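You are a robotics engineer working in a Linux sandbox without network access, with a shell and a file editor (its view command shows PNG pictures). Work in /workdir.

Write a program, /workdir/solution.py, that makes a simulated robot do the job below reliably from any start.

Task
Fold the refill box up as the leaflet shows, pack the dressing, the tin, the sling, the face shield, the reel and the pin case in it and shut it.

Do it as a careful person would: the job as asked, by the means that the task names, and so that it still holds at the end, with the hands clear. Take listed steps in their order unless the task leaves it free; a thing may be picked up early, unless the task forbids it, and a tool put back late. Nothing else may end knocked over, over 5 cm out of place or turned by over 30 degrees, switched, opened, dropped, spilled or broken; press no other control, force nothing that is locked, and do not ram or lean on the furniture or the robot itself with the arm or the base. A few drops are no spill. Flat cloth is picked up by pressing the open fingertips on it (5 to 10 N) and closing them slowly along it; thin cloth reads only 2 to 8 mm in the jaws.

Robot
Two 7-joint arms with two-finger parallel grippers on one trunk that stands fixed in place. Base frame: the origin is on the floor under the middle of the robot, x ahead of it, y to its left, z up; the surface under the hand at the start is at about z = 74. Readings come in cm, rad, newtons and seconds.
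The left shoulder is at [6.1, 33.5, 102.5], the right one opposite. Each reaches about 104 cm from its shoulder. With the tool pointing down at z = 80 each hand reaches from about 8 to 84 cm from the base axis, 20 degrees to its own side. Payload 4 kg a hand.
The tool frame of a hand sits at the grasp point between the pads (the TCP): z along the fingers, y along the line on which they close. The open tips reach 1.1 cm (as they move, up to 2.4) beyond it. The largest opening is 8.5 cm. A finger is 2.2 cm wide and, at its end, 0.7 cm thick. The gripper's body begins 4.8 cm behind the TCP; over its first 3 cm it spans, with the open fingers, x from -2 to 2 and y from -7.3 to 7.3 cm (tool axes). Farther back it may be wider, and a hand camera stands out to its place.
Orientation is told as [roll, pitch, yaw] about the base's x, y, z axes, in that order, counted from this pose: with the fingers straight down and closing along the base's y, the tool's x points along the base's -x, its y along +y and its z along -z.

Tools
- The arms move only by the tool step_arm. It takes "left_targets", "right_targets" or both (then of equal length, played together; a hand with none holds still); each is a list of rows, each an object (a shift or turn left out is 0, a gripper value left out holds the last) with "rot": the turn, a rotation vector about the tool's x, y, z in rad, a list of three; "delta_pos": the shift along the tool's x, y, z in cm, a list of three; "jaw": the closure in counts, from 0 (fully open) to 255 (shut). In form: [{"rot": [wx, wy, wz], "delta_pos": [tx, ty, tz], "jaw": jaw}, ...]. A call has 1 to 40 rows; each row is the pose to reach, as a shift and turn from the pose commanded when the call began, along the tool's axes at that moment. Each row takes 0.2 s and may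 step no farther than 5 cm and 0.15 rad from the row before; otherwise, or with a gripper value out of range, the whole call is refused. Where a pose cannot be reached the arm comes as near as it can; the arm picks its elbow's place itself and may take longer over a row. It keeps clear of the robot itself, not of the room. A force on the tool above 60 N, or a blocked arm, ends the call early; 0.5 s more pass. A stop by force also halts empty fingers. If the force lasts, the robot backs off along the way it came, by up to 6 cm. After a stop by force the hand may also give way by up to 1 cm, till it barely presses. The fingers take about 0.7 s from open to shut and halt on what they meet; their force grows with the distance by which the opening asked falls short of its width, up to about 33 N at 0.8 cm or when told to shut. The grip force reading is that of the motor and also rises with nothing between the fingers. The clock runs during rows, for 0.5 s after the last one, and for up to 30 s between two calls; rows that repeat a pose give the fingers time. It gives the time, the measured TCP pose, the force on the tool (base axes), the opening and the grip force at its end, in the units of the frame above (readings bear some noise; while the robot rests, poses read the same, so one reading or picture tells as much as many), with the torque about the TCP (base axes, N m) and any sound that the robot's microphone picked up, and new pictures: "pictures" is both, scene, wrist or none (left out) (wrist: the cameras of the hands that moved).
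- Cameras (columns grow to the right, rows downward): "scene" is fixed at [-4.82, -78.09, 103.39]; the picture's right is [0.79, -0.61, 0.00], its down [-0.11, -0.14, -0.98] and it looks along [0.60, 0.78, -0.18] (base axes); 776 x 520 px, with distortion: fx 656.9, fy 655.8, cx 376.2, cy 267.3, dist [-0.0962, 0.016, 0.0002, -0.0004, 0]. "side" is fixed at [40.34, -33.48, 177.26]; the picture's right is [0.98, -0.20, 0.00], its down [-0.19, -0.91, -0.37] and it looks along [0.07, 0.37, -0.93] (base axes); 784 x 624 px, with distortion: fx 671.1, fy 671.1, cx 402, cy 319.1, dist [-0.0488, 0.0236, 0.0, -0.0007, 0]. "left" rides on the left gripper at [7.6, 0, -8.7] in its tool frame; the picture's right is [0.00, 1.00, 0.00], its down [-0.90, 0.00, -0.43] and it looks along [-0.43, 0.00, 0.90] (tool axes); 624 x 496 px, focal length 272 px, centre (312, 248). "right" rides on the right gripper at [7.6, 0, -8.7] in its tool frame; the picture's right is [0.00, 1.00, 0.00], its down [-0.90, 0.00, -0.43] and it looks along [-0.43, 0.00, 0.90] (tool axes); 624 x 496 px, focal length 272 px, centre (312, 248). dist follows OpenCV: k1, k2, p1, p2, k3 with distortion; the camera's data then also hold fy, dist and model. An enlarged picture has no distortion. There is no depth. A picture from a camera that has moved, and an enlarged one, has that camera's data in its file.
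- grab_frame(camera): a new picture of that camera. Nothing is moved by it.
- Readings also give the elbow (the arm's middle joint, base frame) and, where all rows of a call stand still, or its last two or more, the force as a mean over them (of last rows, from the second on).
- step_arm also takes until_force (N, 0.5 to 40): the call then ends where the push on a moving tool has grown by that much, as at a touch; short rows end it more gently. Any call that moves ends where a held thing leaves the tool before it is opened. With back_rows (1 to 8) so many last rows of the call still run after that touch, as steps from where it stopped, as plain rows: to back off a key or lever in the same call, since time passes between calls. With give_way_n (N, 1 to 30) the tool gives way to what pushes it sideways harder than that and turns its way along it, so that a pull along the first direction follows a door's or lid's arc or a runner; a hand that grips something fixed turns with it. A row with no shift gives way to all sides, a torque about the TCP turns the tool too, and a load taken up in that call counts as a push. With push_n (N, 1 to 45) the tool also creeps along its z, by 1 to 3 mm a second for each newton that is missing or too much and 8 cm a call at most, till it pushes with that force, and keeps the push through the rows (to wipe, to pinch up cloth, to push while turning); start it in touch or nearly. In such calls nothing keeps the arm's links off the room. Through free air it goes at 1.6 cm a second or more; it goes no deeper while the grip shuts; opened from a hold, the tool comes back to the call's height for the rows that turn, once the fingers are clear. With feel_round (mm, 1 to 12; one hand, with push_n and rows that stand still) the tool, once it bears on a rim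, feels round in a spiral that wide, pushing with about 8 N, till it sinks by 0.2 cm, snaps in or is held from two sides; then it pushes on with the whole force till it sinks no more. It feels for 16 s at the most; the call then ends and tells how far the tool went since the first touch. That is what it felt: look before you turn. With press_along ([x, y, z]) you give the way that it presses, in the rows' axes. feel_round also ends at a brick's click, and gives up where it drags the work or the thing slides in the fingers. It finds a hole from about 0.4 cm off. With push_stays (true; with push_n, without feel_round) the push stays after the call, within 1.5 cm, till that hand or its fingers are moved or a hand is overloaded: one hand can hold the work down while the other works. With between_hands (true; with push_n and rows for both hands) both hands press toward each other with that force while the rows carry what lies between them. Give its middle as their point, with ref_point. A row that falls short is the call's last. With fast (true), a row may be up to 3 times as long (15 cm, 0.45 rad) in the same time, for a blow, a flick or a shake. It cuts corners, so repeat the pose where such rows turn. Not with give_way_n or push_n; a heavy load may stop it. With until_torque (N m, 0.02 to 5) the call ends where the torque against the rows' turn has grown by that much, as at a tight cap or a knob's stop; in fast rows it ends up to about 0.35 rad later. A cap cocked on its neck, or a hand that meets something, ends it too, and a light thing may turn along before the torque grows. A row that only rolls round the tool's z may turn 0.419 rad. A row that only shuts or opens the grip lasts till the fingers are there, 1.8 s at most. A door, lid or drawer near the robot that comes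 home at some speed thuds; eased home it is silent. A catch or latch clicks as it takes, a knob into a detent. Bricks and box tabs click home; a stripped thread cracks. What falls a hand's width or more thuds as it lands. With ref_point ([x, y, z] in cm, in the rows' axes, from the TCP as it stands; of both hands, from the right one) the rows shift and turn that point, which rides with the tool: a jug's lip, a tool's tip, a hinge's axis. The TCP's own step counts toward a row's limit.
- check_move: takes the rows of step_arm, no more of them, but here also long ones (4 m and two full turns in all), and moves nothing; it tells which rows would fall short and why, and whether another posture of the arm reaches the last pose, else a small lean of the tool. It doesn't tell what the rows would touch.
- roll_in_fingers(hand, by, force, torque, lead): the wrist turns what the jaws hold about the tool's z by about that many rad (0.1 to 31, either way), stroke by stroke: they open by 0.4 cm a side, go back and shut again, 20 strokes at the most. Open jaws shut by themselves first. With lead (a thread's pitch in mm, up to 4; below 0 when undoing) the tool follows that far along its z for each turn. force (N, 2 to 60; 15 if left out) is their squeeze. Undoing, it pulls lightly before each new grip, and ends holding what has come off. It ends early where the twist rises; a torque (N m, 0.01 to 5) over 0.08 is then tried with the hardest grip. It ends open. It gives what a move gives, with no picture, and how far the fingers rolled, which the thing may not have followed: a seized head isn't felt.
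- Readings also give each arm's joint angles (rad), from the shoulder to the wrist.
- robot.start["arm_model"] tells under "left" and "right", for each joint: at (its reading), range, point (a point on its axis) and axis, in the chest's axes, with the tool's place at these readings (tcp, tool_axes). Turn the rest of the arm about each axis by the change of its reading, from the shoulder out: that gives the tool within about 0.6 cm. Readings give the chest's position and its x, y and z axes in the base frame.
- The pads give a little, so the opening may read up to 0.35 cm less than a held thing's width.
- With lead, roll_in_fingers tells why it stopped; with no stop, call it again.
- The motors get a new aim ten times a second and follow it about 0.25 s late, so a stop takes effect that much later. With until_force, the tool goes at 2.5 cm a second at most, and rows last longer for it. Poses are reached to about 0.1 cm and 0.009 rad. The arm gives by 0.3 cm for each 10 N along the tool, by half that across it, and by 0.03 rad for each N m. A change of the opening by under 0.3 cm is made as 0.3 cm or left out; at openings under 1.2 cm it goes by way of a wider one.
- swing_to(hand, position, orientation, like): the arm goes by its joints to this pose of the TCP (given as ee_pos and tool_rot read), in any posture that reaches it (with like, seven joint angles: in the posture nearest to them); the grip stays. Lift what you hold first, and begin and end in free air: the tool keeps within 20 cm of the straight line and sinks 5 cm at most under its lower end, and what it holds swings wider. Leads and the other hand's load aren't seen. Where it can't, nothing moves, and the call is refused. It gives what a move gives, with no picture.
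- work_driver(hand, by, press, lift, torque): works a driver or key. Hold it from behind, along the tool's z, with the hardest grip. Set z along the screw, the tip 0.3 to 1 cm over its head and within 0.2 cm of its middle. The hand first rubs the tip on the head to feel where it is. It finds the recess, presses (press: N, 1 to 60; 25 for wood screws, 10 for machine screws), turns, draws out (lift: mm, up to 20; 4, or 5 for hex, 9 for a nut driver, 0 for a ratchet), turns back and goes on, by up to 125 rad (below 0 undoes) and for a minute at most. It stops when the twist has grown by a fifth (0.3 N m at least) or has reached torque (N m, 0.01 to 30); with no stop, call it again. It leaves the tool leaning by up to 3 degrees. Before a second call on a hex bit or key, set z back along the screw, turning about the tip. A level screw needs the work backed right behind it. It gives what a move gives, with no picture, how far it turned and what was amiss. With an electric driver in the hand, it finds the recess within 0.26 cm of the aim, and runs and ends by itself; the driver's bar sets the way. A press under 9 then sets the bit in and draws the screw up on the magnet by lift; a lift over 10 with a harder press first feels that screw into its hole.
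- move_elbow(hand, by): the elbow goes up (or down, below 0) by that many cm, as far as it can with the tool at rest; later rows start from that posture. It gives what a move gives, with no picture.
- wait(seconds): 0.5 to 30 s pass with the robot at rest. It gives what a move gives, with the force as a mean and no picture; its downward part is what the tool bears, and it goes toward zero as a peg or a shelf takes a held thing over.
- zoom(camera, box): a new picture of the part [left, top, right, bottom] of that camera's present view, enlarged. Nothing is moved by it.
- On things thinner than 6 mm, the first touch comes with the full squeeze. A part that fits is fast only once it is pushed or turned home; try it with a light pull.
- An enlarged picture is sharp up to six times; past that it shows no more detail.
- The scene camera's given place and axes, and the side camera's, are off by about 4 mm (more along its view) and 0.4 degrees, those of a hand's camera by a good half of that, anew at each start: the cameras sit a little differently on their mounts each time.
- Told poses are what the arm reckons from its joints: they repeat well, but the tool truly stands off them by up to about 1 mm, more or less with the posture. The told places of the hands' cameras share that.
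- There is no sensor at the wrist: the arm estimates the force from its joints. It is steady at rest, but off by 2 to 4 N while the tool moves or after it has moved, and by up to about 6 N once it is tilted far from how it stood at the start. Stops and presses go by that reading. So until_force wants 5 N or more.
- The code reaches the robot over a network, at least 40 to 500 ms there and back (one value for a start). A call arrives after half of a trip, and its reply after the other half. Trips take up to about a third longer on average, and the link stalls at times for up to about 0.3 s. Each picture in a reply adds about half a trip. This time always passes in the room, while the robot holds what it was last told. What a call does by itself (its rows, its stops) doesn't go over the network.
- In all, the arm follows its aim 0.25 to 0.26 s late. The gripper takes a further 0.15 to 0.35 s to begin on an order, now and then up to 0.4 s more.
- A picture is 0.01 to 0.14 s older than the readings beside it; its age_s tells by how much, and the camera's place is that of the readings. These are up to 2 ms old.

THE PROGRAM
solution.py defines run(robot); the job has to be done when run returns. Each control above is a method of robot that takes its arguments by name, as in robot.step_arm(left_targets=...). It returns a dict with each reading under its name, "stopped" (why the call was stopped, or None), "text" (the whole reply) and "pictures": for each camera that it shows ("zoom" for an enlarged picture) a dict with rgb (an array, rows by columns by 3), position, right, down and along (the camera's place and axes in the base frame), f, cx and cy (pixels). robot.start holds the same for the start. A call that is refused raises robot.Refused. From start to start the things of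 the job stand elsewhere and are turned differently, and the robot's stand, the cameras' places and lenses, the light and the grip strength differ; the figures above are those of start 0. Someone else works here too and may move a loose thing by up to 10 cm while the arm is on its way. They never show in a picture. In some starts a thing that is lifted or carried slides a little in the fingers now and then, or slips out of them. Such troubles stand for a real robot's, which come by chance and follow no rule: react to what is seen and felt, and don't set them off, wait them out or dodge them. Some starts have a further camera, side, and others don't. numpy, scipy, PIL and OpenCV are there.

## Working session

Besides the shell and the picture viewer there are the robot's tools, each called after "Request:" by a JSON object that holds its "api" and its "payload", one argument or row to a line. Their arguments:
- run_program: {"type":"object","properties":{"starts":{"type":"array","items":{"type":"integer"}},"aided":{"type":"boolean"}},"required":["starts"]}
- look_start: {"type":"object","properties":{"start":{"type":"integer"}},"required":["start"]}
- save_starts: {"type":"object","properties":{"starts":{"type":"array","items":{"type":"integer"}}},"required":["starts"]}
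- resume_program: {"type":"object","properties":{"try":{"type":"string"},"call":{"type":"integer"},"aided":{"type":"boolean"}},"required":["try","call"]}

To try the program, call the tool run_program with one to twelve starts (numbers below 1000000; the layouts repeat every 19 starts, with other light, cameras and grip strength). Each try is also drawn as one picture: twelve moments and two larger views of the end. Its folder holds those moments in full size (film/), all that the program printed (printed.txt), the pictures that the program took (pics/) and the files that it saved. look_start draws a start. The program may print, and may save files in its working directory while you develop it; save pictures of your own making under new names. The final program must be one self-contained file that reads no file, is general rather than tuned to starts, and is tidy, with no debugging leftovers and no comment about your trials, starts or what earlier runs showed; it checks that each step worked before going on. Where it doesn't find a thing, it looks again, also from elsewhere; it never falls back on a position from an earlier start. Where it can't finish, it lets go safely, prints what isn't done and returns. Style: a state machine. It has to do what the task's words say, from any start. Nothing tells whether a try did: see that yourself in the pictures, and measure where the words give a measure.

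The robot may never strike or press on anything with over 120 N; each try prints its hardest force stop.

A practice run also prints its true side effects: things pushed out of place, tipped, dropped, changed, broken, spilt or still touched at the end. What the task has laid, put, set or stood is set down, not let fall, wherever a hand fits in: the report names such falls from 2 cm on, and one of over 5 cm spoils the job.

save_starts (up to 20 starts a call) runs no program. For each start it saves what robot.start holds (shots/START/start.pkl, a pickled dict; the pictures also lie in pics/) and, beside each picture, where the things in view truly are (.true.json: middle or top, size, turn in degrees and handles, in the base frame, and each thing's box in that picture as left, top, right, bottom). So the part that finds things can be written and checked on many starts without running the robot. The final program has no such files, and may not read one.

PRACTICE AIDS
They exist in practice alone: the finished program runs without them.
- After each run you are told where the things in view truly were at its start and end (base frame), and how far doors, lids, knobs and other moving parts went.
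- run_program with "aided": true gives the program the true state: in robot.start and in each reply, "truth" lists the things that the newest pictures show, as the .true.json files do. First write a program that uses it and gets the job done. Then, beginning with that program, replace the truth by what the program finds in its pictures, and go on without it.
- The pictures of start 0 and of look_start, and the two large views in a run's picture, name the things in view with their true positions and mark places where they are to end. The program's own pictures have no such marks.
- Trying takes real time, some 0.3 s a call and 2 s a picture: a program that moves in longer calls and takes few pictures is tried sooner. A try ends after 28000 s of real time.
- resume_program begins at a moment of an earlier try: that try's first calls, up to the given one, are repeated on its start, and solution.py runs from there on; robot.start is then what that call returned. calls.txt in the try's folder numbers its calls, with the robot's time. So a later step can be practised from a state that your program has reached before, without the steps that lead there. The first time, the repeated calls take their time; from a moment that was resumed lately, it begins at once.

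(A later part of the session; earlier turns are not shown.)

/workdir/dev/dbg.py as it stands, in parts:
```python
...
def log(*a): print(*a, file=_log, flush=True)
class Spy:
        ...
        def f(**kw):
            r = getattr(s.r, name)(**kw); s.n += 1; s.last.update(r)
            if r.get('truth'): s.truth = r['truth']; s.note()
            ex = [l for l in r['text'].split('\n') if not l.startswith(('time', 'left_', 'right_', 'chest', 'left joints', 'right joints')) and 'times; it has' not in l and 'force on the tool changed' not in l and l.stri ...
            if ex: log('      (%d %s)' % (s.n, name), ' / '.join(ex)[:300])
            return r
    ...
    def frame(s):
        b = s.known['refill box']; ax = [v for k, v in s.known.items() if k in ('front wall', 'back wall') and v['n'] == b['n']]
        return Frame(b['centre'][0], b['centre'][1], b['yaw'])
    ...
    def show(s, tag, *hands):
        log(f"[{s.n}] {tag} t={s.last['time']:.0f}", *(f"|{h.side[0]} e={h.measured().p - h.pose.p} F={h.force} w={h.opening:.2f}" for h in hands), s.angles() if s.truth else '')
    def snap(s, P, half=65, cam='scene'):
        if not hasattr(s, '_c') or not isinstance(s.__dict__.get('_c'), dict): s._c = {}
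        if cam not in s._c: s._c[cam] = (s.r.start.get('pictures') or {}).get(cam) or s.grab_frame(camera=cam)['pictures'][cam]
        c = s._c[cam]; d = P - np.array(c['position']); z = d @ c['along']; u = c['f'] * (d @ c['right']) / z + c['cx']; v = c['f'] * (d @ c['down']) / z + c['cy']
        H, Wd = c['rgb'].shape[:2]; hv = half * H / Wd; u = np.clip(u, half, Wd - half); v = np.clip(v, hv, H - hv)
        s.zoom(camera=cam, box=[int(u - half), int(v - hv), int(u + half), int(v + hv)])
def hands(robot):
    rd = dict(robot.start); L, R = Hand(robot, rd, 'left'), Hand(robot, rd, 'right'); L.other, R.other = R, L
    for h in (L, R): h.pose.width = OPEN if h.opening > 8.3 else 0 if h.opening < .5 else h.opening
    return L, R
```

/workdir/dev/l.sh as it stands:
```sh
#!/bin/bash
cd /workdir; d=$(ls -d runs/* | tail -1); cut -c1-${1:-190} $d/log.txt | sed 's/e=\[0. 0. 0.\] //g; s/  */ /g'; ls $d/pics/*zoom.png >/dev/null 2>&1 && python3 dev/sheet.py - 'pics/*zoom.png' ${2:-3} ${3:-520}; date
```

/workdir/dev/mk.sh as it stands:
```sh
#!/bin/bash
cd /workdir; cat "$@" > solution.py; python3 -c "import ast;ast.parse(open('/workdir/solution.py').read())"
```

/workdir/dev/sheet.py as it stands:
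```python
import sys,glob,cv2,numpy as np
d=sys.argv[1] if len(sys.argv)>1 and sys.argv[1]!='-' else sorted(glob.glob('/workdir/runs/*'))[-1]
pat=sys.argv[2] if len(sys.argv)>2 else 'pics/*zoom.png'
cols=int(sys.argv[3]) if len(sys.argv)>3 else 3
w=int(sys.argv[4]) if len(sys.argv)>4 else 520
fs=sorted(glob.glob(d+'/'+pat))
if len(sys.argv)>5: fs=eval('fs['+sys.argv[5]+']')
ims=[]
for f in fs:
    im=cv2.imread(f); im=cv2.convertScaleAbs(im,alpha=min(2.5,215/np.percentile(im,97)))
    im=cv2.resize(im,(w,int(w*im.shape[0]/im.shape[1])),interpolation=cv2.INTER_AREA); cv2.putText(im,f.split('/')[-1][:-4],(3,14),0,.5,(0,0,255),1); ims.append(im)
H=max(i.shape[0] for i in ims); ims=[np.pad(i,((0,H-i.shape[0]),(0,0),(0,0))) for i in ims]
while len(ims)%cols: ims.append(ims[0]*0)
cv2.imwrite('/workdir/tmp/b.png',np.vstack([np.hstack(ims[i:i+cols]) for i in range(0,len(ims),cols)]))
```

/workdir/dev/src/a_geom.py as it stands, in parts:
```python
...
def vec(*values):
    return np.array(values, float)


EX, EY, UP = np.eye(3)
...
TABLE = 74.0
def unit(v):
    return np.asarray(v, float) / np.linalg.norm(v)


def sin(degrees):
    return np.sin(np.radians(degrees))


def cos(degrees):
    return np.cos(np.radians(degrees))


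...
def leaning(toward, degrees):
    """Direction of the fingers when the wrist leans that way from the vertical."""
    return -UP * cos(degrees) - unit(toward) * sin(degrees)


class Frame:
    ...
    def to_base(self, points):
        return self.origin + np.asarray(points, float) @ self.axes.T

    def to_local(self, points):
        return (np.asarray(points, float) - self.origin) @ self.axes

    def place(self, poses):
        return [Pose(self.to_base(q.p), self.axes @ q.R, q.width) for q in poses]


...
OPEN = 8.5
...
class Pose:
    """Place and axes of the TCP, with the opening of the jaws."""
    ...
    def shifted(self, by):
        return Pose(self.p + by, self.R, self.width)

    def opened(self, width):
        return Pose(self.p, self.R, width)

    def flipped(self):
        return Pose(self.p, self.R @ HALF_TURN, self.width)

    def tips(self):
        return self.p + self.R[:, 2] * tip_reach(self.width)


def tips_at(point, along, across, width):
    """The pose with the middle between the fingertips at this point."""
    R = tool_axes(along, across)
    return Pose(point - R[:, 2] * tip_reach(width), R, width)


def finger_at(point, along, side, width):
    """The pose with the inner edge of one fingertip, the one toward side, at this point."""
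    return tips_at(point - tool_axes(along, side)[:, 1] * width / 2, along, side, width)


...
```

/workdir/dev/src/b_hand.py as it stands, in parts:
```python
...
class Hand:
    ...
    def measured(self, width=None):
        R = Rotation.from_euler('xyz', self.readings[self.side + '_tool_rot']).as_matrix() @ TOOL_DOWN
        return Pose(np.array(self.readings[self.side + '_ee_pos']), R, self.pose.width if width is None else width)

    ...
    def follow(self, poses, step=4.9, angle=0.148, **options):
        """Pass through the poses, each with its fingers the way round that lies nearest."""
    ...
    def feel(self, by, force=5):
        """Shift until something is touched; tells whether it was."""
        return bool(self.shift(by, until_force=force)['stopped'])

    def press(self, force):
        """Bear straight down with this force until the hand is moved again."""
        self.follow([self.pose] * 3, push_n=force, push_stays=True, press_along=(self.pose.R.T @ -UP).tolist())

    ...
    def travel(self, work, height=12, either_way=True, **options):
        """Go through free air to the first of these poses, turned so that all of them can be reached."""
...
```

Request:
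{"api": "resume_program", "payload": {
  "try": "runs/016_start10",
  "call": 47,
  "aided": true
}}

```text
start 10: the program ran to its end; ended at 138 s after 23 calls; force stops 0; side effects: rf is still touched; picture: runs/017_start10/film.png
truly, at the start (base frame, cm): refill box middle [51.7, 18.5, 74.1], turned -1.0 degrees; dressing middle [55.0, -10.3, 75.3], turned 68.0 degrees; refill box inside top [51.7, 18.7, 74.3], turned -1.0 degrees; tin middle [51.2, -18.8, 75.3], turned 61.0 degrees; sling middle [62.9, -13.7, 75.4], turned 71.0 degrees; face shield middle [70.8, -17.2, 75.3], turned 63.0 degrees; reel middle [59.1, -22.3, 75.2], turned 64.0 degrees; pin case middle [66.9, -25.8, 75.2], turned 67.0 degrees; refill box left front ear middle [38.5, 8.4, 74.1], turned to -0.0 degrees (shut 90.0, open 0.0); refill tray middle [61.0, -18.0, 74.6], turned 66.0 degrees; refill box front wall middle [51.6, 8.4, 74.1], turned to -0.0 degrees (shut 90.0, open 0.0); refill box left side middle [38.6, 18.7, 74.1], turned to 0.0 degrees (shut 90.0, open 0.0); refill box wall top middle [51.6, 5.6, 74.1], turned to -0.0 degrees (shut 90.0, open 0.0); refill box inner wall middle [51.5, 2.9, 74.1], turned to -0.0 degrees (shut 90.0, open 0.0); refill box left back ear middle [38.8, 28.7, 74.1], turned to 0.0 degrees (shut 90.0, open 0.0); refill box back wall middle [51.9, 28.6, 74.1], turned to -0.0 degrees (shut 90.0, open 0.0)
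truly, at the end (base frame, cm): refill box middle [53.0, 18.6, 74.1], turned -2.0 degrees; dressing middle [55.0, -10.3, 75.3], turned 68.0 degrees; refill box inside top [53.0, 18.7, 74.3], turned -2.0 degrees; tin middle [51.2, -18.8, 75.3], turned 61.0 degrees; sling middle [62.9, -13.7, 75.4], turned 71.0 degrees; face shield middle [70.8, -17.2, 75.3], turned 63.0 degrees; reel middle [59.1, -22.3, 75.2], turned 64.0 degrees; pin case middle [66.9, -25.8, 75.2], turned 67.0 degrees; refill box left side middle [39.9, 19.0, 74.1], turned to -0.0 degrees (shut 90.0, open 0.0); refill box front wall middle [52.6, 8.4, 74.2], turned to 0.1 degrees (shut 90.0, open 0.0); refill box left back ear middle [40.2, 29.1, 74.2], turned to 0.0 degrees (shut 90.0, open 0.0); refill box right side middle [63.9, 18.2, 76.6], turned to 84.1 degrees (shut 90.0, open 0.0); refill box wall top middle [52.5, 5.6, 74.2], turned to -0.0 degrees (shut 90.0, open 0.0); refill box right front ear middle [65.2, 8.4, 76.4], turned to -34.4 degrees (shut 90.0, open 0.0); refill box left front ear middle [39.5, 8.8, 74.2], turned to 0.1 degrees (shut 90.0, open 0.0); refill box inner wall middle [52.4, 2.9, 74.2], turned to -0.0 degrees (shut 90.0, open 0.0)
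truly, parts that move: refill box left front ear turns from 90 (shut) to 0 (open) degrees: -0 at the start, -0 to 0.1 on the way, 0.1 at the end; refill box front wall turns from 90 (shut) to 0 (open) degrees: -0 at the start, -0 to 0.1 on the way, 0.1 at the end; refill box left side turns from 90 (shut) to 0 (open) degrees: 0 at the start, 0 to 12.7 on the way, -0 at the end; refill box wall top turns from 90 (shut) to 0 (open) degrees: -0 at the start, -0 to -0 on the way, -0 at the end; refill box inner wall turns from 90 (shut) to 0 (open) degrees: -0 at the start, -0 to -0 on the way, -0 at the end; refill box left back ear turns from 90 (shut) to 0 (open) degrees: 0 at the start, 0 to 0 on the way, 0 at the end; refill box back wall turns from 90 (shut) to 0 (open) degrees: -0 at the start, -0.1 to -0 on the way, 0 at the end; refill box left lid wing turns from 90 (shut) to 0 (open) degrees: 0 at the start, 0 to 4.4 on the way, 4.4 at the end
```

```bash
/workdir/dev/l.sh 130 4 460
```

```text
[3] edge z0=-0.04 e=4.82 tilt=3.6 t=118 |l F=[ 0.2 -0.7 0.8] w=8.52 RFE=-34 RS=84 box=[52.5, 18.4, 74.1],-2,0
[6] pre tilt=2.8 t=121 |l e=[-0.65 0.14 -0.08] F=[-9.8 1.5 4.1] w=8.56 RFE=-34 RS=84 box=[52.9, 18.5, 74.1],-2,0
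[8] 6 tilt=3.1 t=123 |l e=[-0.64 0.14 -0.23] F=[-9.2 0.9 -0.7] w=8.56 LS=4 RFE=-34 RS=84 box=[52.9, 18.5, 74.1],-2,0
[10] 15 tilt=3.1 t=125 |l e=[-0.62 0.13 -0.27] F=[-8.8 1.4 -3. ] w=8.56 LS=13 RFE=-34 RS=84 box=[52.9, 18.5, 74.1],-2,0
[12] end t=126 RFE=-34 RS=84 box=[52.9, 18.5, 74.1],-2,0
[15] edge z0=0.02 e=4.97 tilt=7.9 t=131 |l F=[ 0.1 -0.9 0.4] w=8.52 RFE=-34 RS=84 box=[52.9, 18.5, 74.1],-2,0
[17] pre tilt=7.4 t=133 |l e=[-0.4 0.02 -0.05] F=[-5.1 -1.9 2.2] w=8.52 RFE=-34 RS=84 box=[53.0, 18.5, 74.1],-2,0
[19] 6 tilt=7.5 t=135 |l e=[-0.39 0.03 -0.16] F=[-5.1 -2.2 -2.8] w=8.52 LS=4 RFE=-34 RS=84 box=[53.0, 18.5, 74.1],-2,0
[21] 15 tilt=7.9 t=136 |l e=[-0.02 0.04 -0.09] F=[ 0.3 -1.1 0.1] w=8.52 RFE=-34 RS=84 box=[53.0, 18.6, 74.1],-2,0
[23] end t=138 RFE=-34 RS=84 box=[53.0, 18.6, 74.1],-2,0
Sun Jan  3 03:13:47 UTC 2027
```

View /workdir/tmp/b.png

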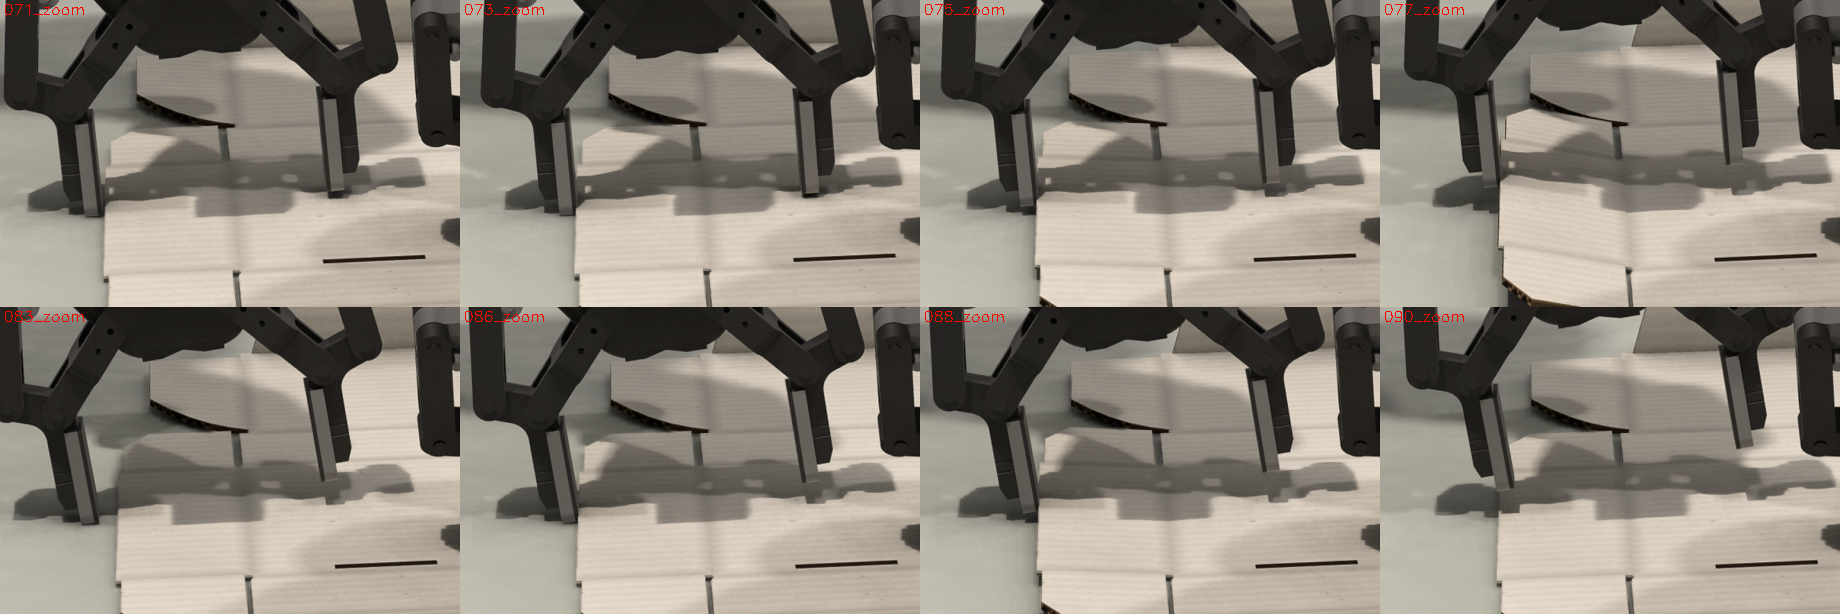

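```bash
cd /workdir && cat > dev/ops.py <<'E'
def hold(S, h, box, x, y, toward, lean, width=OPEN, force=38):
    toward = unit(toward); across = np.cross(UP, toward)
    P = box.place([tips_at(vec(x, y, 1.8), leaning(toward, lean), across, width)])[0]
    if P.R[2, 0] < 0: P = P.flipped()
    h.travel([P], either_way=False); S.show('hold: room=%.1f q=%s' % (h.planned, h.joints), h)
    h.feel(-3 * UP, 6)
    h.press(force); S.show('  held %s' % box.to_local(h.measured().tips()), h)

def release(h, up=3):
    try: h.follow([h.pose.opened(OPEN).shifted(up * UP)])
    except Trouble as e: log(e)
    h.pose = h.measured(OPEN)

def park(h, box):
    s = 1 if h.side == 'left' else -1
    p = h.pose.p; h.follow([Pose(vec(p[0], p[1], max(p[2], TABLE + 13)), h.pose.R, h.pose.width), Pose(vec(np.clip(p[0], 40, 55), box.y + s * 24, TABLE + 16), h.pose.R, h.pose.width)])

def lift(S, h, box, hinge, out, L, want, first=40, extra=()):
    z = leaning(out, 4)
    def at(x, zz, w=OPEN, s=0 * UP): return box.place([finger_at(hinge + out * x + UP * zz + s, z, out, w)])[0]
    h.travel([at(L + .8, 1.2), at(L / 2, L * .8), at(0, L - 1)] + [f(at) for f in extra]); S.show('lift: room=%.1f q=%s' % (h.planned, h.joints), h)
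    p0 = h.pose
    h.feel(-2.2 * UP); z0 = 1.2 + (h.pose.p - p0.p)[2] + .02
    x = L - .085 * want
    for i in range(4):
        h.follow([at(x, z0)] * 2); f = h.force @ box.axes @ out
        e = L + .8 + (box.axes.T @ (h.measured().p - p0.p)) @ out
        S.show('  z0=%.2f pre=%.2f e=%.2f f=%.1f' % (z0, L - x, e - L, f), h)
        if f > want - 1.5: break
        x -= min(.7, (want - f) * .12)
    d = e - L
    h.follow([at(x - L + L * cos(a), z0 + L * sin(a) - a / 200) for a in np.linspace(0, first, 5)[1:]]); S.show('  first', h)
    h.follow([at(L * cos(first) + d + 1, z0 + L * sin(first)), at(e + .5, z0 + 1.2), at(e + .4, z0 + .1)])
    return at, d, z0

def crease(S, h, box, hinge, out, L, want, over=180, dwell=8, slide=0 * UP, narrow=OPEN):
    r2 = L - .9 if L < 5 else 4
    at, d, z0 = lift(S, h, box, hinge, out, L, want, extra=[lambda at: at(-r2 / 2, r2, narrow, slide * .6), lambda at: at(-r2, .4, narrow, slide)])
    arc = lambda r, a: at(r * cos(a) + d * .5, r * sin(a) + z0 + .25, narrow, slide * np.clip((a - 96) / 40, 0, 1))
    h.follow([at(L * cos(a) + d - .7, z0 + max(.1, L * sin(a) - 1.0), np.interp(a, [50, 90], [OPEN, narrow])) for a in (15, 26, 37, 48, 59, 70, 80, 90)]
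             + [arc(r2, a) for a in np.linspace(112, over, 6)] + [arc(r2, over)] * dwell); S.show('  over', h)
    h.follow([arc(r2, a) for a in np.linspace(over, 70, 4)[1:]] + [arc(r2 + 3, 70)]); S.show('  back')

def side(S, h, box, sx, y):
    L = 5.0
    at, d, z0 = lift(S, h, box, vec(sx * 10.66, y, 0), sx * EX, L, 13)
    h.follow([at(L * cos(a) + d - .7, z0 + max(.1, L * sin(a) - 1.0), np.interp(a, [40, 70], [OPEN, 5])) for a in (15, 26, 37, 48, 59, 70)] + [at(d + .4, 4, 5)] + [at(d - .3, 4, 5)] * 3); S.show('  up', h)
    h.follow([at(d + 4.6, 3.6), at(d + 4.6, 9)]); S.show('  back')

def front(S, h, box):
    L = 5.05
    at, d, z0 = lift(S, h, box, vec(0, -12.9, 0), -EY, L, 12, first=55)
    F = lambda y, z, lean: box.place([finger_at(vec(0, y - d, z), leaning(-EY, lean), -EY, OPEN)])[0]
    h.follow([at(L * cos(a) + d - .7, z0 + max(.1, L * sin(a) - 1.0)) for a in (15, 26, 37, 48, 59)]); S.show('  60', h)
    h.follow([F(-12.5, 5.5, 10), F(-10.5, 6, 18)], step=1); S.show('  p3', h); S.snap(box.to_base(vec(0, -8, 4)), 80, 'side')
    h.follow([F(-9.7, 3.6, 25)] + [F(-7.6, 3.8, 25)] * 3, step=1); S.show('  p5', h); S.snap(box.to_base(vec(0, -8, 4)), 80, 'side')
    h.follow([F(-12.5, 3, 25), F(-16, 6.5, 25), F(-17, 12, 25)]); S.show('  back')
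E
cat > dev/e9.py <<'E'
def run(robot):
    S = Spy(robot); L, R = hands(S); box = S.frame()
    ear = lambda h, sx, sy: crease(S, h, S.frame(), vec(sx * (13.8 if sy > 0 else 12.9), sy * 7.33, 0), sy * EY, 5.78, 8, over=172, dwell=0, narrow=5)
    hold(S, L, box, 0, 1, vec(-.2, 1, 0), 15)
    ear(R, -1, -1); ear(R, 1, -1)
    release(L); park(L, box)
    hold(S, R, S.frame(), -1.5, -2, vec(0, -1, 0), 28)
    ear(L, -1, 1); ear(L, 1, 1)
    side(S, L, S.frame(), 1, 3.3)
    park(L, box); release(R); hold(S, R, S.frame(), 2, -2, vec(0, -1, 0), 28, width=6)
    side(S, L, S.frame(), -1, 3.3)
    park(L, box); release(R); park(R, box)
    hold(S, L, S.frame(), 0, 2, vec(0, 1, 0), 20, width=6)
    front(S, R, S.frame())
    S.snap(box.to_base(vec(0, 0, 2)), 110)
E
cat > dev/x.sh <<'E'
#!/bin/bash
cd /workdir; dev/mk.sh dev/src/a_geom.py dev/src/b_hand.py dev/model.py dev/dbg.py dev/ops.py "$@"
E
chmod +x dev/x.sh; dev/x.sh dev/e9.py; python3 dev/fake.py 10; grep -E "room" tmp/log.txt | cut -c1-80
```

```text
[1] hold: room=24.3 q=[-0.02  0.75 -0.2   1.86 -0.25  0.48  1.49] t=4 |l e=[0. 0
[4] lift: room=2.6 q=[ 0.39  1.05 -0.92  1.58  0.96  0.94  1.52] t=10 |r e=[ 0. Traceback (most recent call last):
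  File "/workdir/dev/fake.py", line 31, in <module>
    M.run(Fake(int(sys.argv[1]), M))
    ~~~~~^^^^^^^^^^^^^^^^^^^^^^^^^^^
  File "/workdir/solution.py", line 402, in run
    ear(R, -1, -1); ear(R, 1, -1)
                    ~~~^^^^^^^^^^
  File "/workdir/solution.py", line 400, in <lambda>
    ear = lambda h, sx, sy: crease(S, h, S.frame(), vec(sx * (13.8 if sy > 0 else 12.9), sy * 7.33, 0), sy * EY, 5.78, 8, over=172, dwell=0, narrow=5)
                            ~~~~~~^^^^^^^^^^^^^^^^^^^^^^^^^^^^^^^^^^^^^^^^^^^^^^^^^^^^^^^^^^^^^^^^^^^^^^^^^^^^^^^^^^^^^^^^^^^^^^^^^^^^^^^^^^^^^^^^^^^^
  File "/workdir/solution.py", line 378, in crease
    at, d, z0 = lift(S, h, box, hinge, out, L, want, extra=[lambda at: at(-r2 / 2, r2, narrow, slide * .6), lambda at: at(-r2, .4, narrow, slide)])
                ~~~~^^^^^^^^^^^^^^^^^^^^^^^^^^^^^^^^^^^^^^^^^^^^^^^^^^^^^^^^^^^^^^^^^^^^^^^^^^^^^^^^^^^^^^^^^^^^^^^^^^^^^^^^^^^^^^^^^^^^^^^^^^^^^^^
  File "/workdir/solution.py", line 361, in lift
    h.travel([at(L + .8, 1.2), at(L / 2, L * .8), at(0, L - 1)] + [f(at) for f in extra]); S.show('lift: room=%.1f q=%s' % (h.planned, h.joints), h)
    ~~~~~~~~^^^^^^^^^^^^^^^^^^^^^^^^^^^^^^^^^^^^^^^^^^^^^^^^^^^^^^^^^^^^^^^^^^^^^^^^^^^^^
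  File "/workdir/solution.py", line 293, in travel
    raise Trouble(f'no free way for the {self.side} hand')
solution.Trouble: no free way for the right hand
```

```bash
cd /workdir && ls . dev dev/src runs && cat dev/src/a_geom.py
```

```text
.:
dev
pics
runs
shots
solution.py
start0
tmp

dev:
base.py
dbg.py
e1.py
e2.py
e3.py
e4.py
e5.py
e6.py
e7.py
e8.py
e9.py
fake.py
l.sh
mk.sh
model.py
ops.py
prim.py
rect.py
sheet.py
src
x.sh

dev/src:
a_geom.py
b_hand.py

runs:
002_start0
003_start10
004_start0
005_start0
006_start0
007_start0
008_start0
009_start0
010_start0
011_start0
012_start0
013_start0
014_start10
015_start10
016_start10
017_start10
import cv2
import numpy as np
from scipy import ndimage, optimize
from scipy.spatial.transform import Rotation


# ---------------------------------------------------------------- geometry

def vec(*values):
    return np.array(values, float)


EX, EY, UP = np.eye(3)
TOOL_DOWN = np.diag([-1.0, 1.0, -1.0])
HALF_TURN = np.diag([-1.0, -1.0, 1.0])
TABLE = 74.0


def unit(v):
    return np.asarray(v, float) / np.linalg.norm(v)


def sin(degrees):
    return np.sin(np.radians(degrees))


def cos(degrees):
    return np.cos(np.radians(degrees))


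def heading(degrees):
    return vec(cos(degrees), sin(degrees), 0)


def turn(rotvec):
    return Rotation.from_rotvec(rotvec).as_matrix()


def rotvec(R):
    return Rotation.from_matrix(R).as_rotvec()


def yawed(degrees):
    return turn(UP * np.radians(degrees))


def wrap(angle, period=360):
    return (angle + period / 2) % period - period / 2


def tool_axes(along, across):
    z = unit(along)
    y = unit(across - z * (across @ z))
    return np.column_stack([np.cross(y, z), y, z])


def leaning(toward, degrees):
    """Direction of the fingers when the wrist leans that way from the vertical."""
    return -UP * cos(degrees) - unit(toward) * sin(degrees)


class Frame:
    """A level frame on the table."""

    def __init__(self, x, y, yaw):
        self.x, self.y, self.yaw = x, y, yaw
        self.origin, self.axes = vec(x, y, TABLE), yawed(yaw)

    def to_base(self, points):
        return self.origin + np.asarray(points, float) @ self.axes.T

    def to_local(self, points):
        return (np.asarray(points, float) - self.origin) @ self.axes

    def place(self, poses):
        return [Pose(self.to_base(q.p), self.axes @ q.R, q.width) for q in poses]


# ---------------------------------------------------------------- gripper and arm models

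OPEN = 8.5


def tip_reach(width):
    """How far the fingertips stand beyond the TCP at this opening."""
    return 5.7 * np.sqrt(1 - (width / 11.4 - 0.108) ** 2) - 3.28


class Pose:
    """Place and axes of the TCP, with the opening of the jaws."""

    def __init__(self, p, R, width):
        self.p, self.R, self.width = p, R, width

    def shifted(self, by):
        return Pose(self.p + by, self.R, self.width)

    def opened(self, width):
        return Pose(self.p, self.R, width)

    def flipped(self):
        return Pose(self.p, self.R @ HALF_TURN, self.width)

    def tips(self):
        return self.p + self.R[:, 2] * tip_reach(self.width)


def tips_at(point, along, across, width):
    """The pose with the middle between the fingertips at this point."""
    R = tool_axes(along, across)
    return Pose(point - R[:, 2] * tip_reach(width), R, width)


def finger_at(point, along, side, width):
    """The pose with the inner edge of one fingertip, the one toward side, at this point."""
    return tips_at(point - tool_axes(along, side)[:, 1] * width / 2, along, side, width)


def between(a, b, step, angle):
    """Evenly spaced poses after a, up to b."""
    spin = rotvec(a.R.T @ b.R)
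    count = int(max(np.linalg.norm(b.p - a.p) / step, np.linalg.norm(spin) / angle) * 0.9999) + 1
    return [Pose(a.p + (b.p - a.p) * t, a.R @ turn(spin * t), b.width) for t in np.arange(1, count + 1) / count]


class Kinematics:
    """One arm, as robot.start describes it."""

    def __init__(self, start, side):
        model = start['arm_model'][side]
        origin, chest = np.array(start['chest position']), np.array(start['chest axes']).T
        self.at = np.array(model['at'])
        self.low, self.high = np.array(model['range']).T
        self.points = np.array(model['point']) @ chest.T + origin
        self.axes = np.array([unit(chest @ a) for a in model['axis']])
        self.skews = [np.cross(np.eye(3), a) for a in self.axes]
        self.tcp = chest @ model['tcp'] + origin
        self.R = Rotation.from_matrix(chest @ np.array(model['tool_axes']).T).as_matrix()

    def forward(self, q):
        R, t, points, axes = np.eye(3), np.zeros(3), [], []
        for axis, skew, point, angle in zip(self.axes, self.skews, self.points, q - self.at):
            points.append(R @ point + t)
            axes.append(R @ axis)
            step = np.eye(3) + np.sin(angle) * skew + (1 - np.cos(angle)) * skew @ skew
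            t, R = t + R @ (point - step @ point), R @ step
        return R @ self.tcp + t, R @ self.R, np.array(points), np.array(axes)

    def solve(self, pose, q):
        """Joint angles near q that reach the pose, or None."""
        for _ in range(40):
            p, R, points, axes = self.forward(q)
            error = np.r_[(pose.p - p) / 30, rotvec(pose.R @ R.T)]
            if np.abs(error).max() < 2e-3:
                return q
            J = np.vstack([np.cross(axes, p - points).T / 30, axes.T])
            change = J.T @ np.linalg.solve(J @ J.T + 2e-3 * np.eye(6), error)
            q = np.clip(q + change * min(1, 0.4 / np.abs(change).max()), self.low + 0.06, self.high - 0.06)
        return None

    def balls(self, pose, q):
        """Centres and radii of balls that cover the hand and the forearm."""
        half = pose.width / 2
        hand = [(0, 0, -z, 4.3) for z in (8.5, 12.5, 16.5, 21, 26)]
        hand += [(0, 0, -31, 5.5), (7.6, 0, -9.5, 2.6), (-4, 0, -9.5, 2.3)]
        for s in (-1, 1):
            hand += [(0, s * (half + 0.6), 0.4, 1.3), (0, s * (half + 1), -1.8, 1.6),
                     (0, s * (3.9 + half / 3), -4.6, 2.1), (5.2, s * 2.2, -16, 3.2)]
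        hand = np.array(hand)
        joints = self.forward(q)[2]
        forearm = np.linspace(joints[5], joints[3], 5)[1:]
        return np.vstack([pose.p + hand[:, :3] @ pose.R.T, forearm]), np.r_[hand[:, 3], [5.0] * 4]


def gap(a, b):
    """Least distance between two sets of balls."""
    return (np.linalg.norm(a[0][:, None] - b[0], axis=2) - a[1][:, None] - b[1]).min()
```

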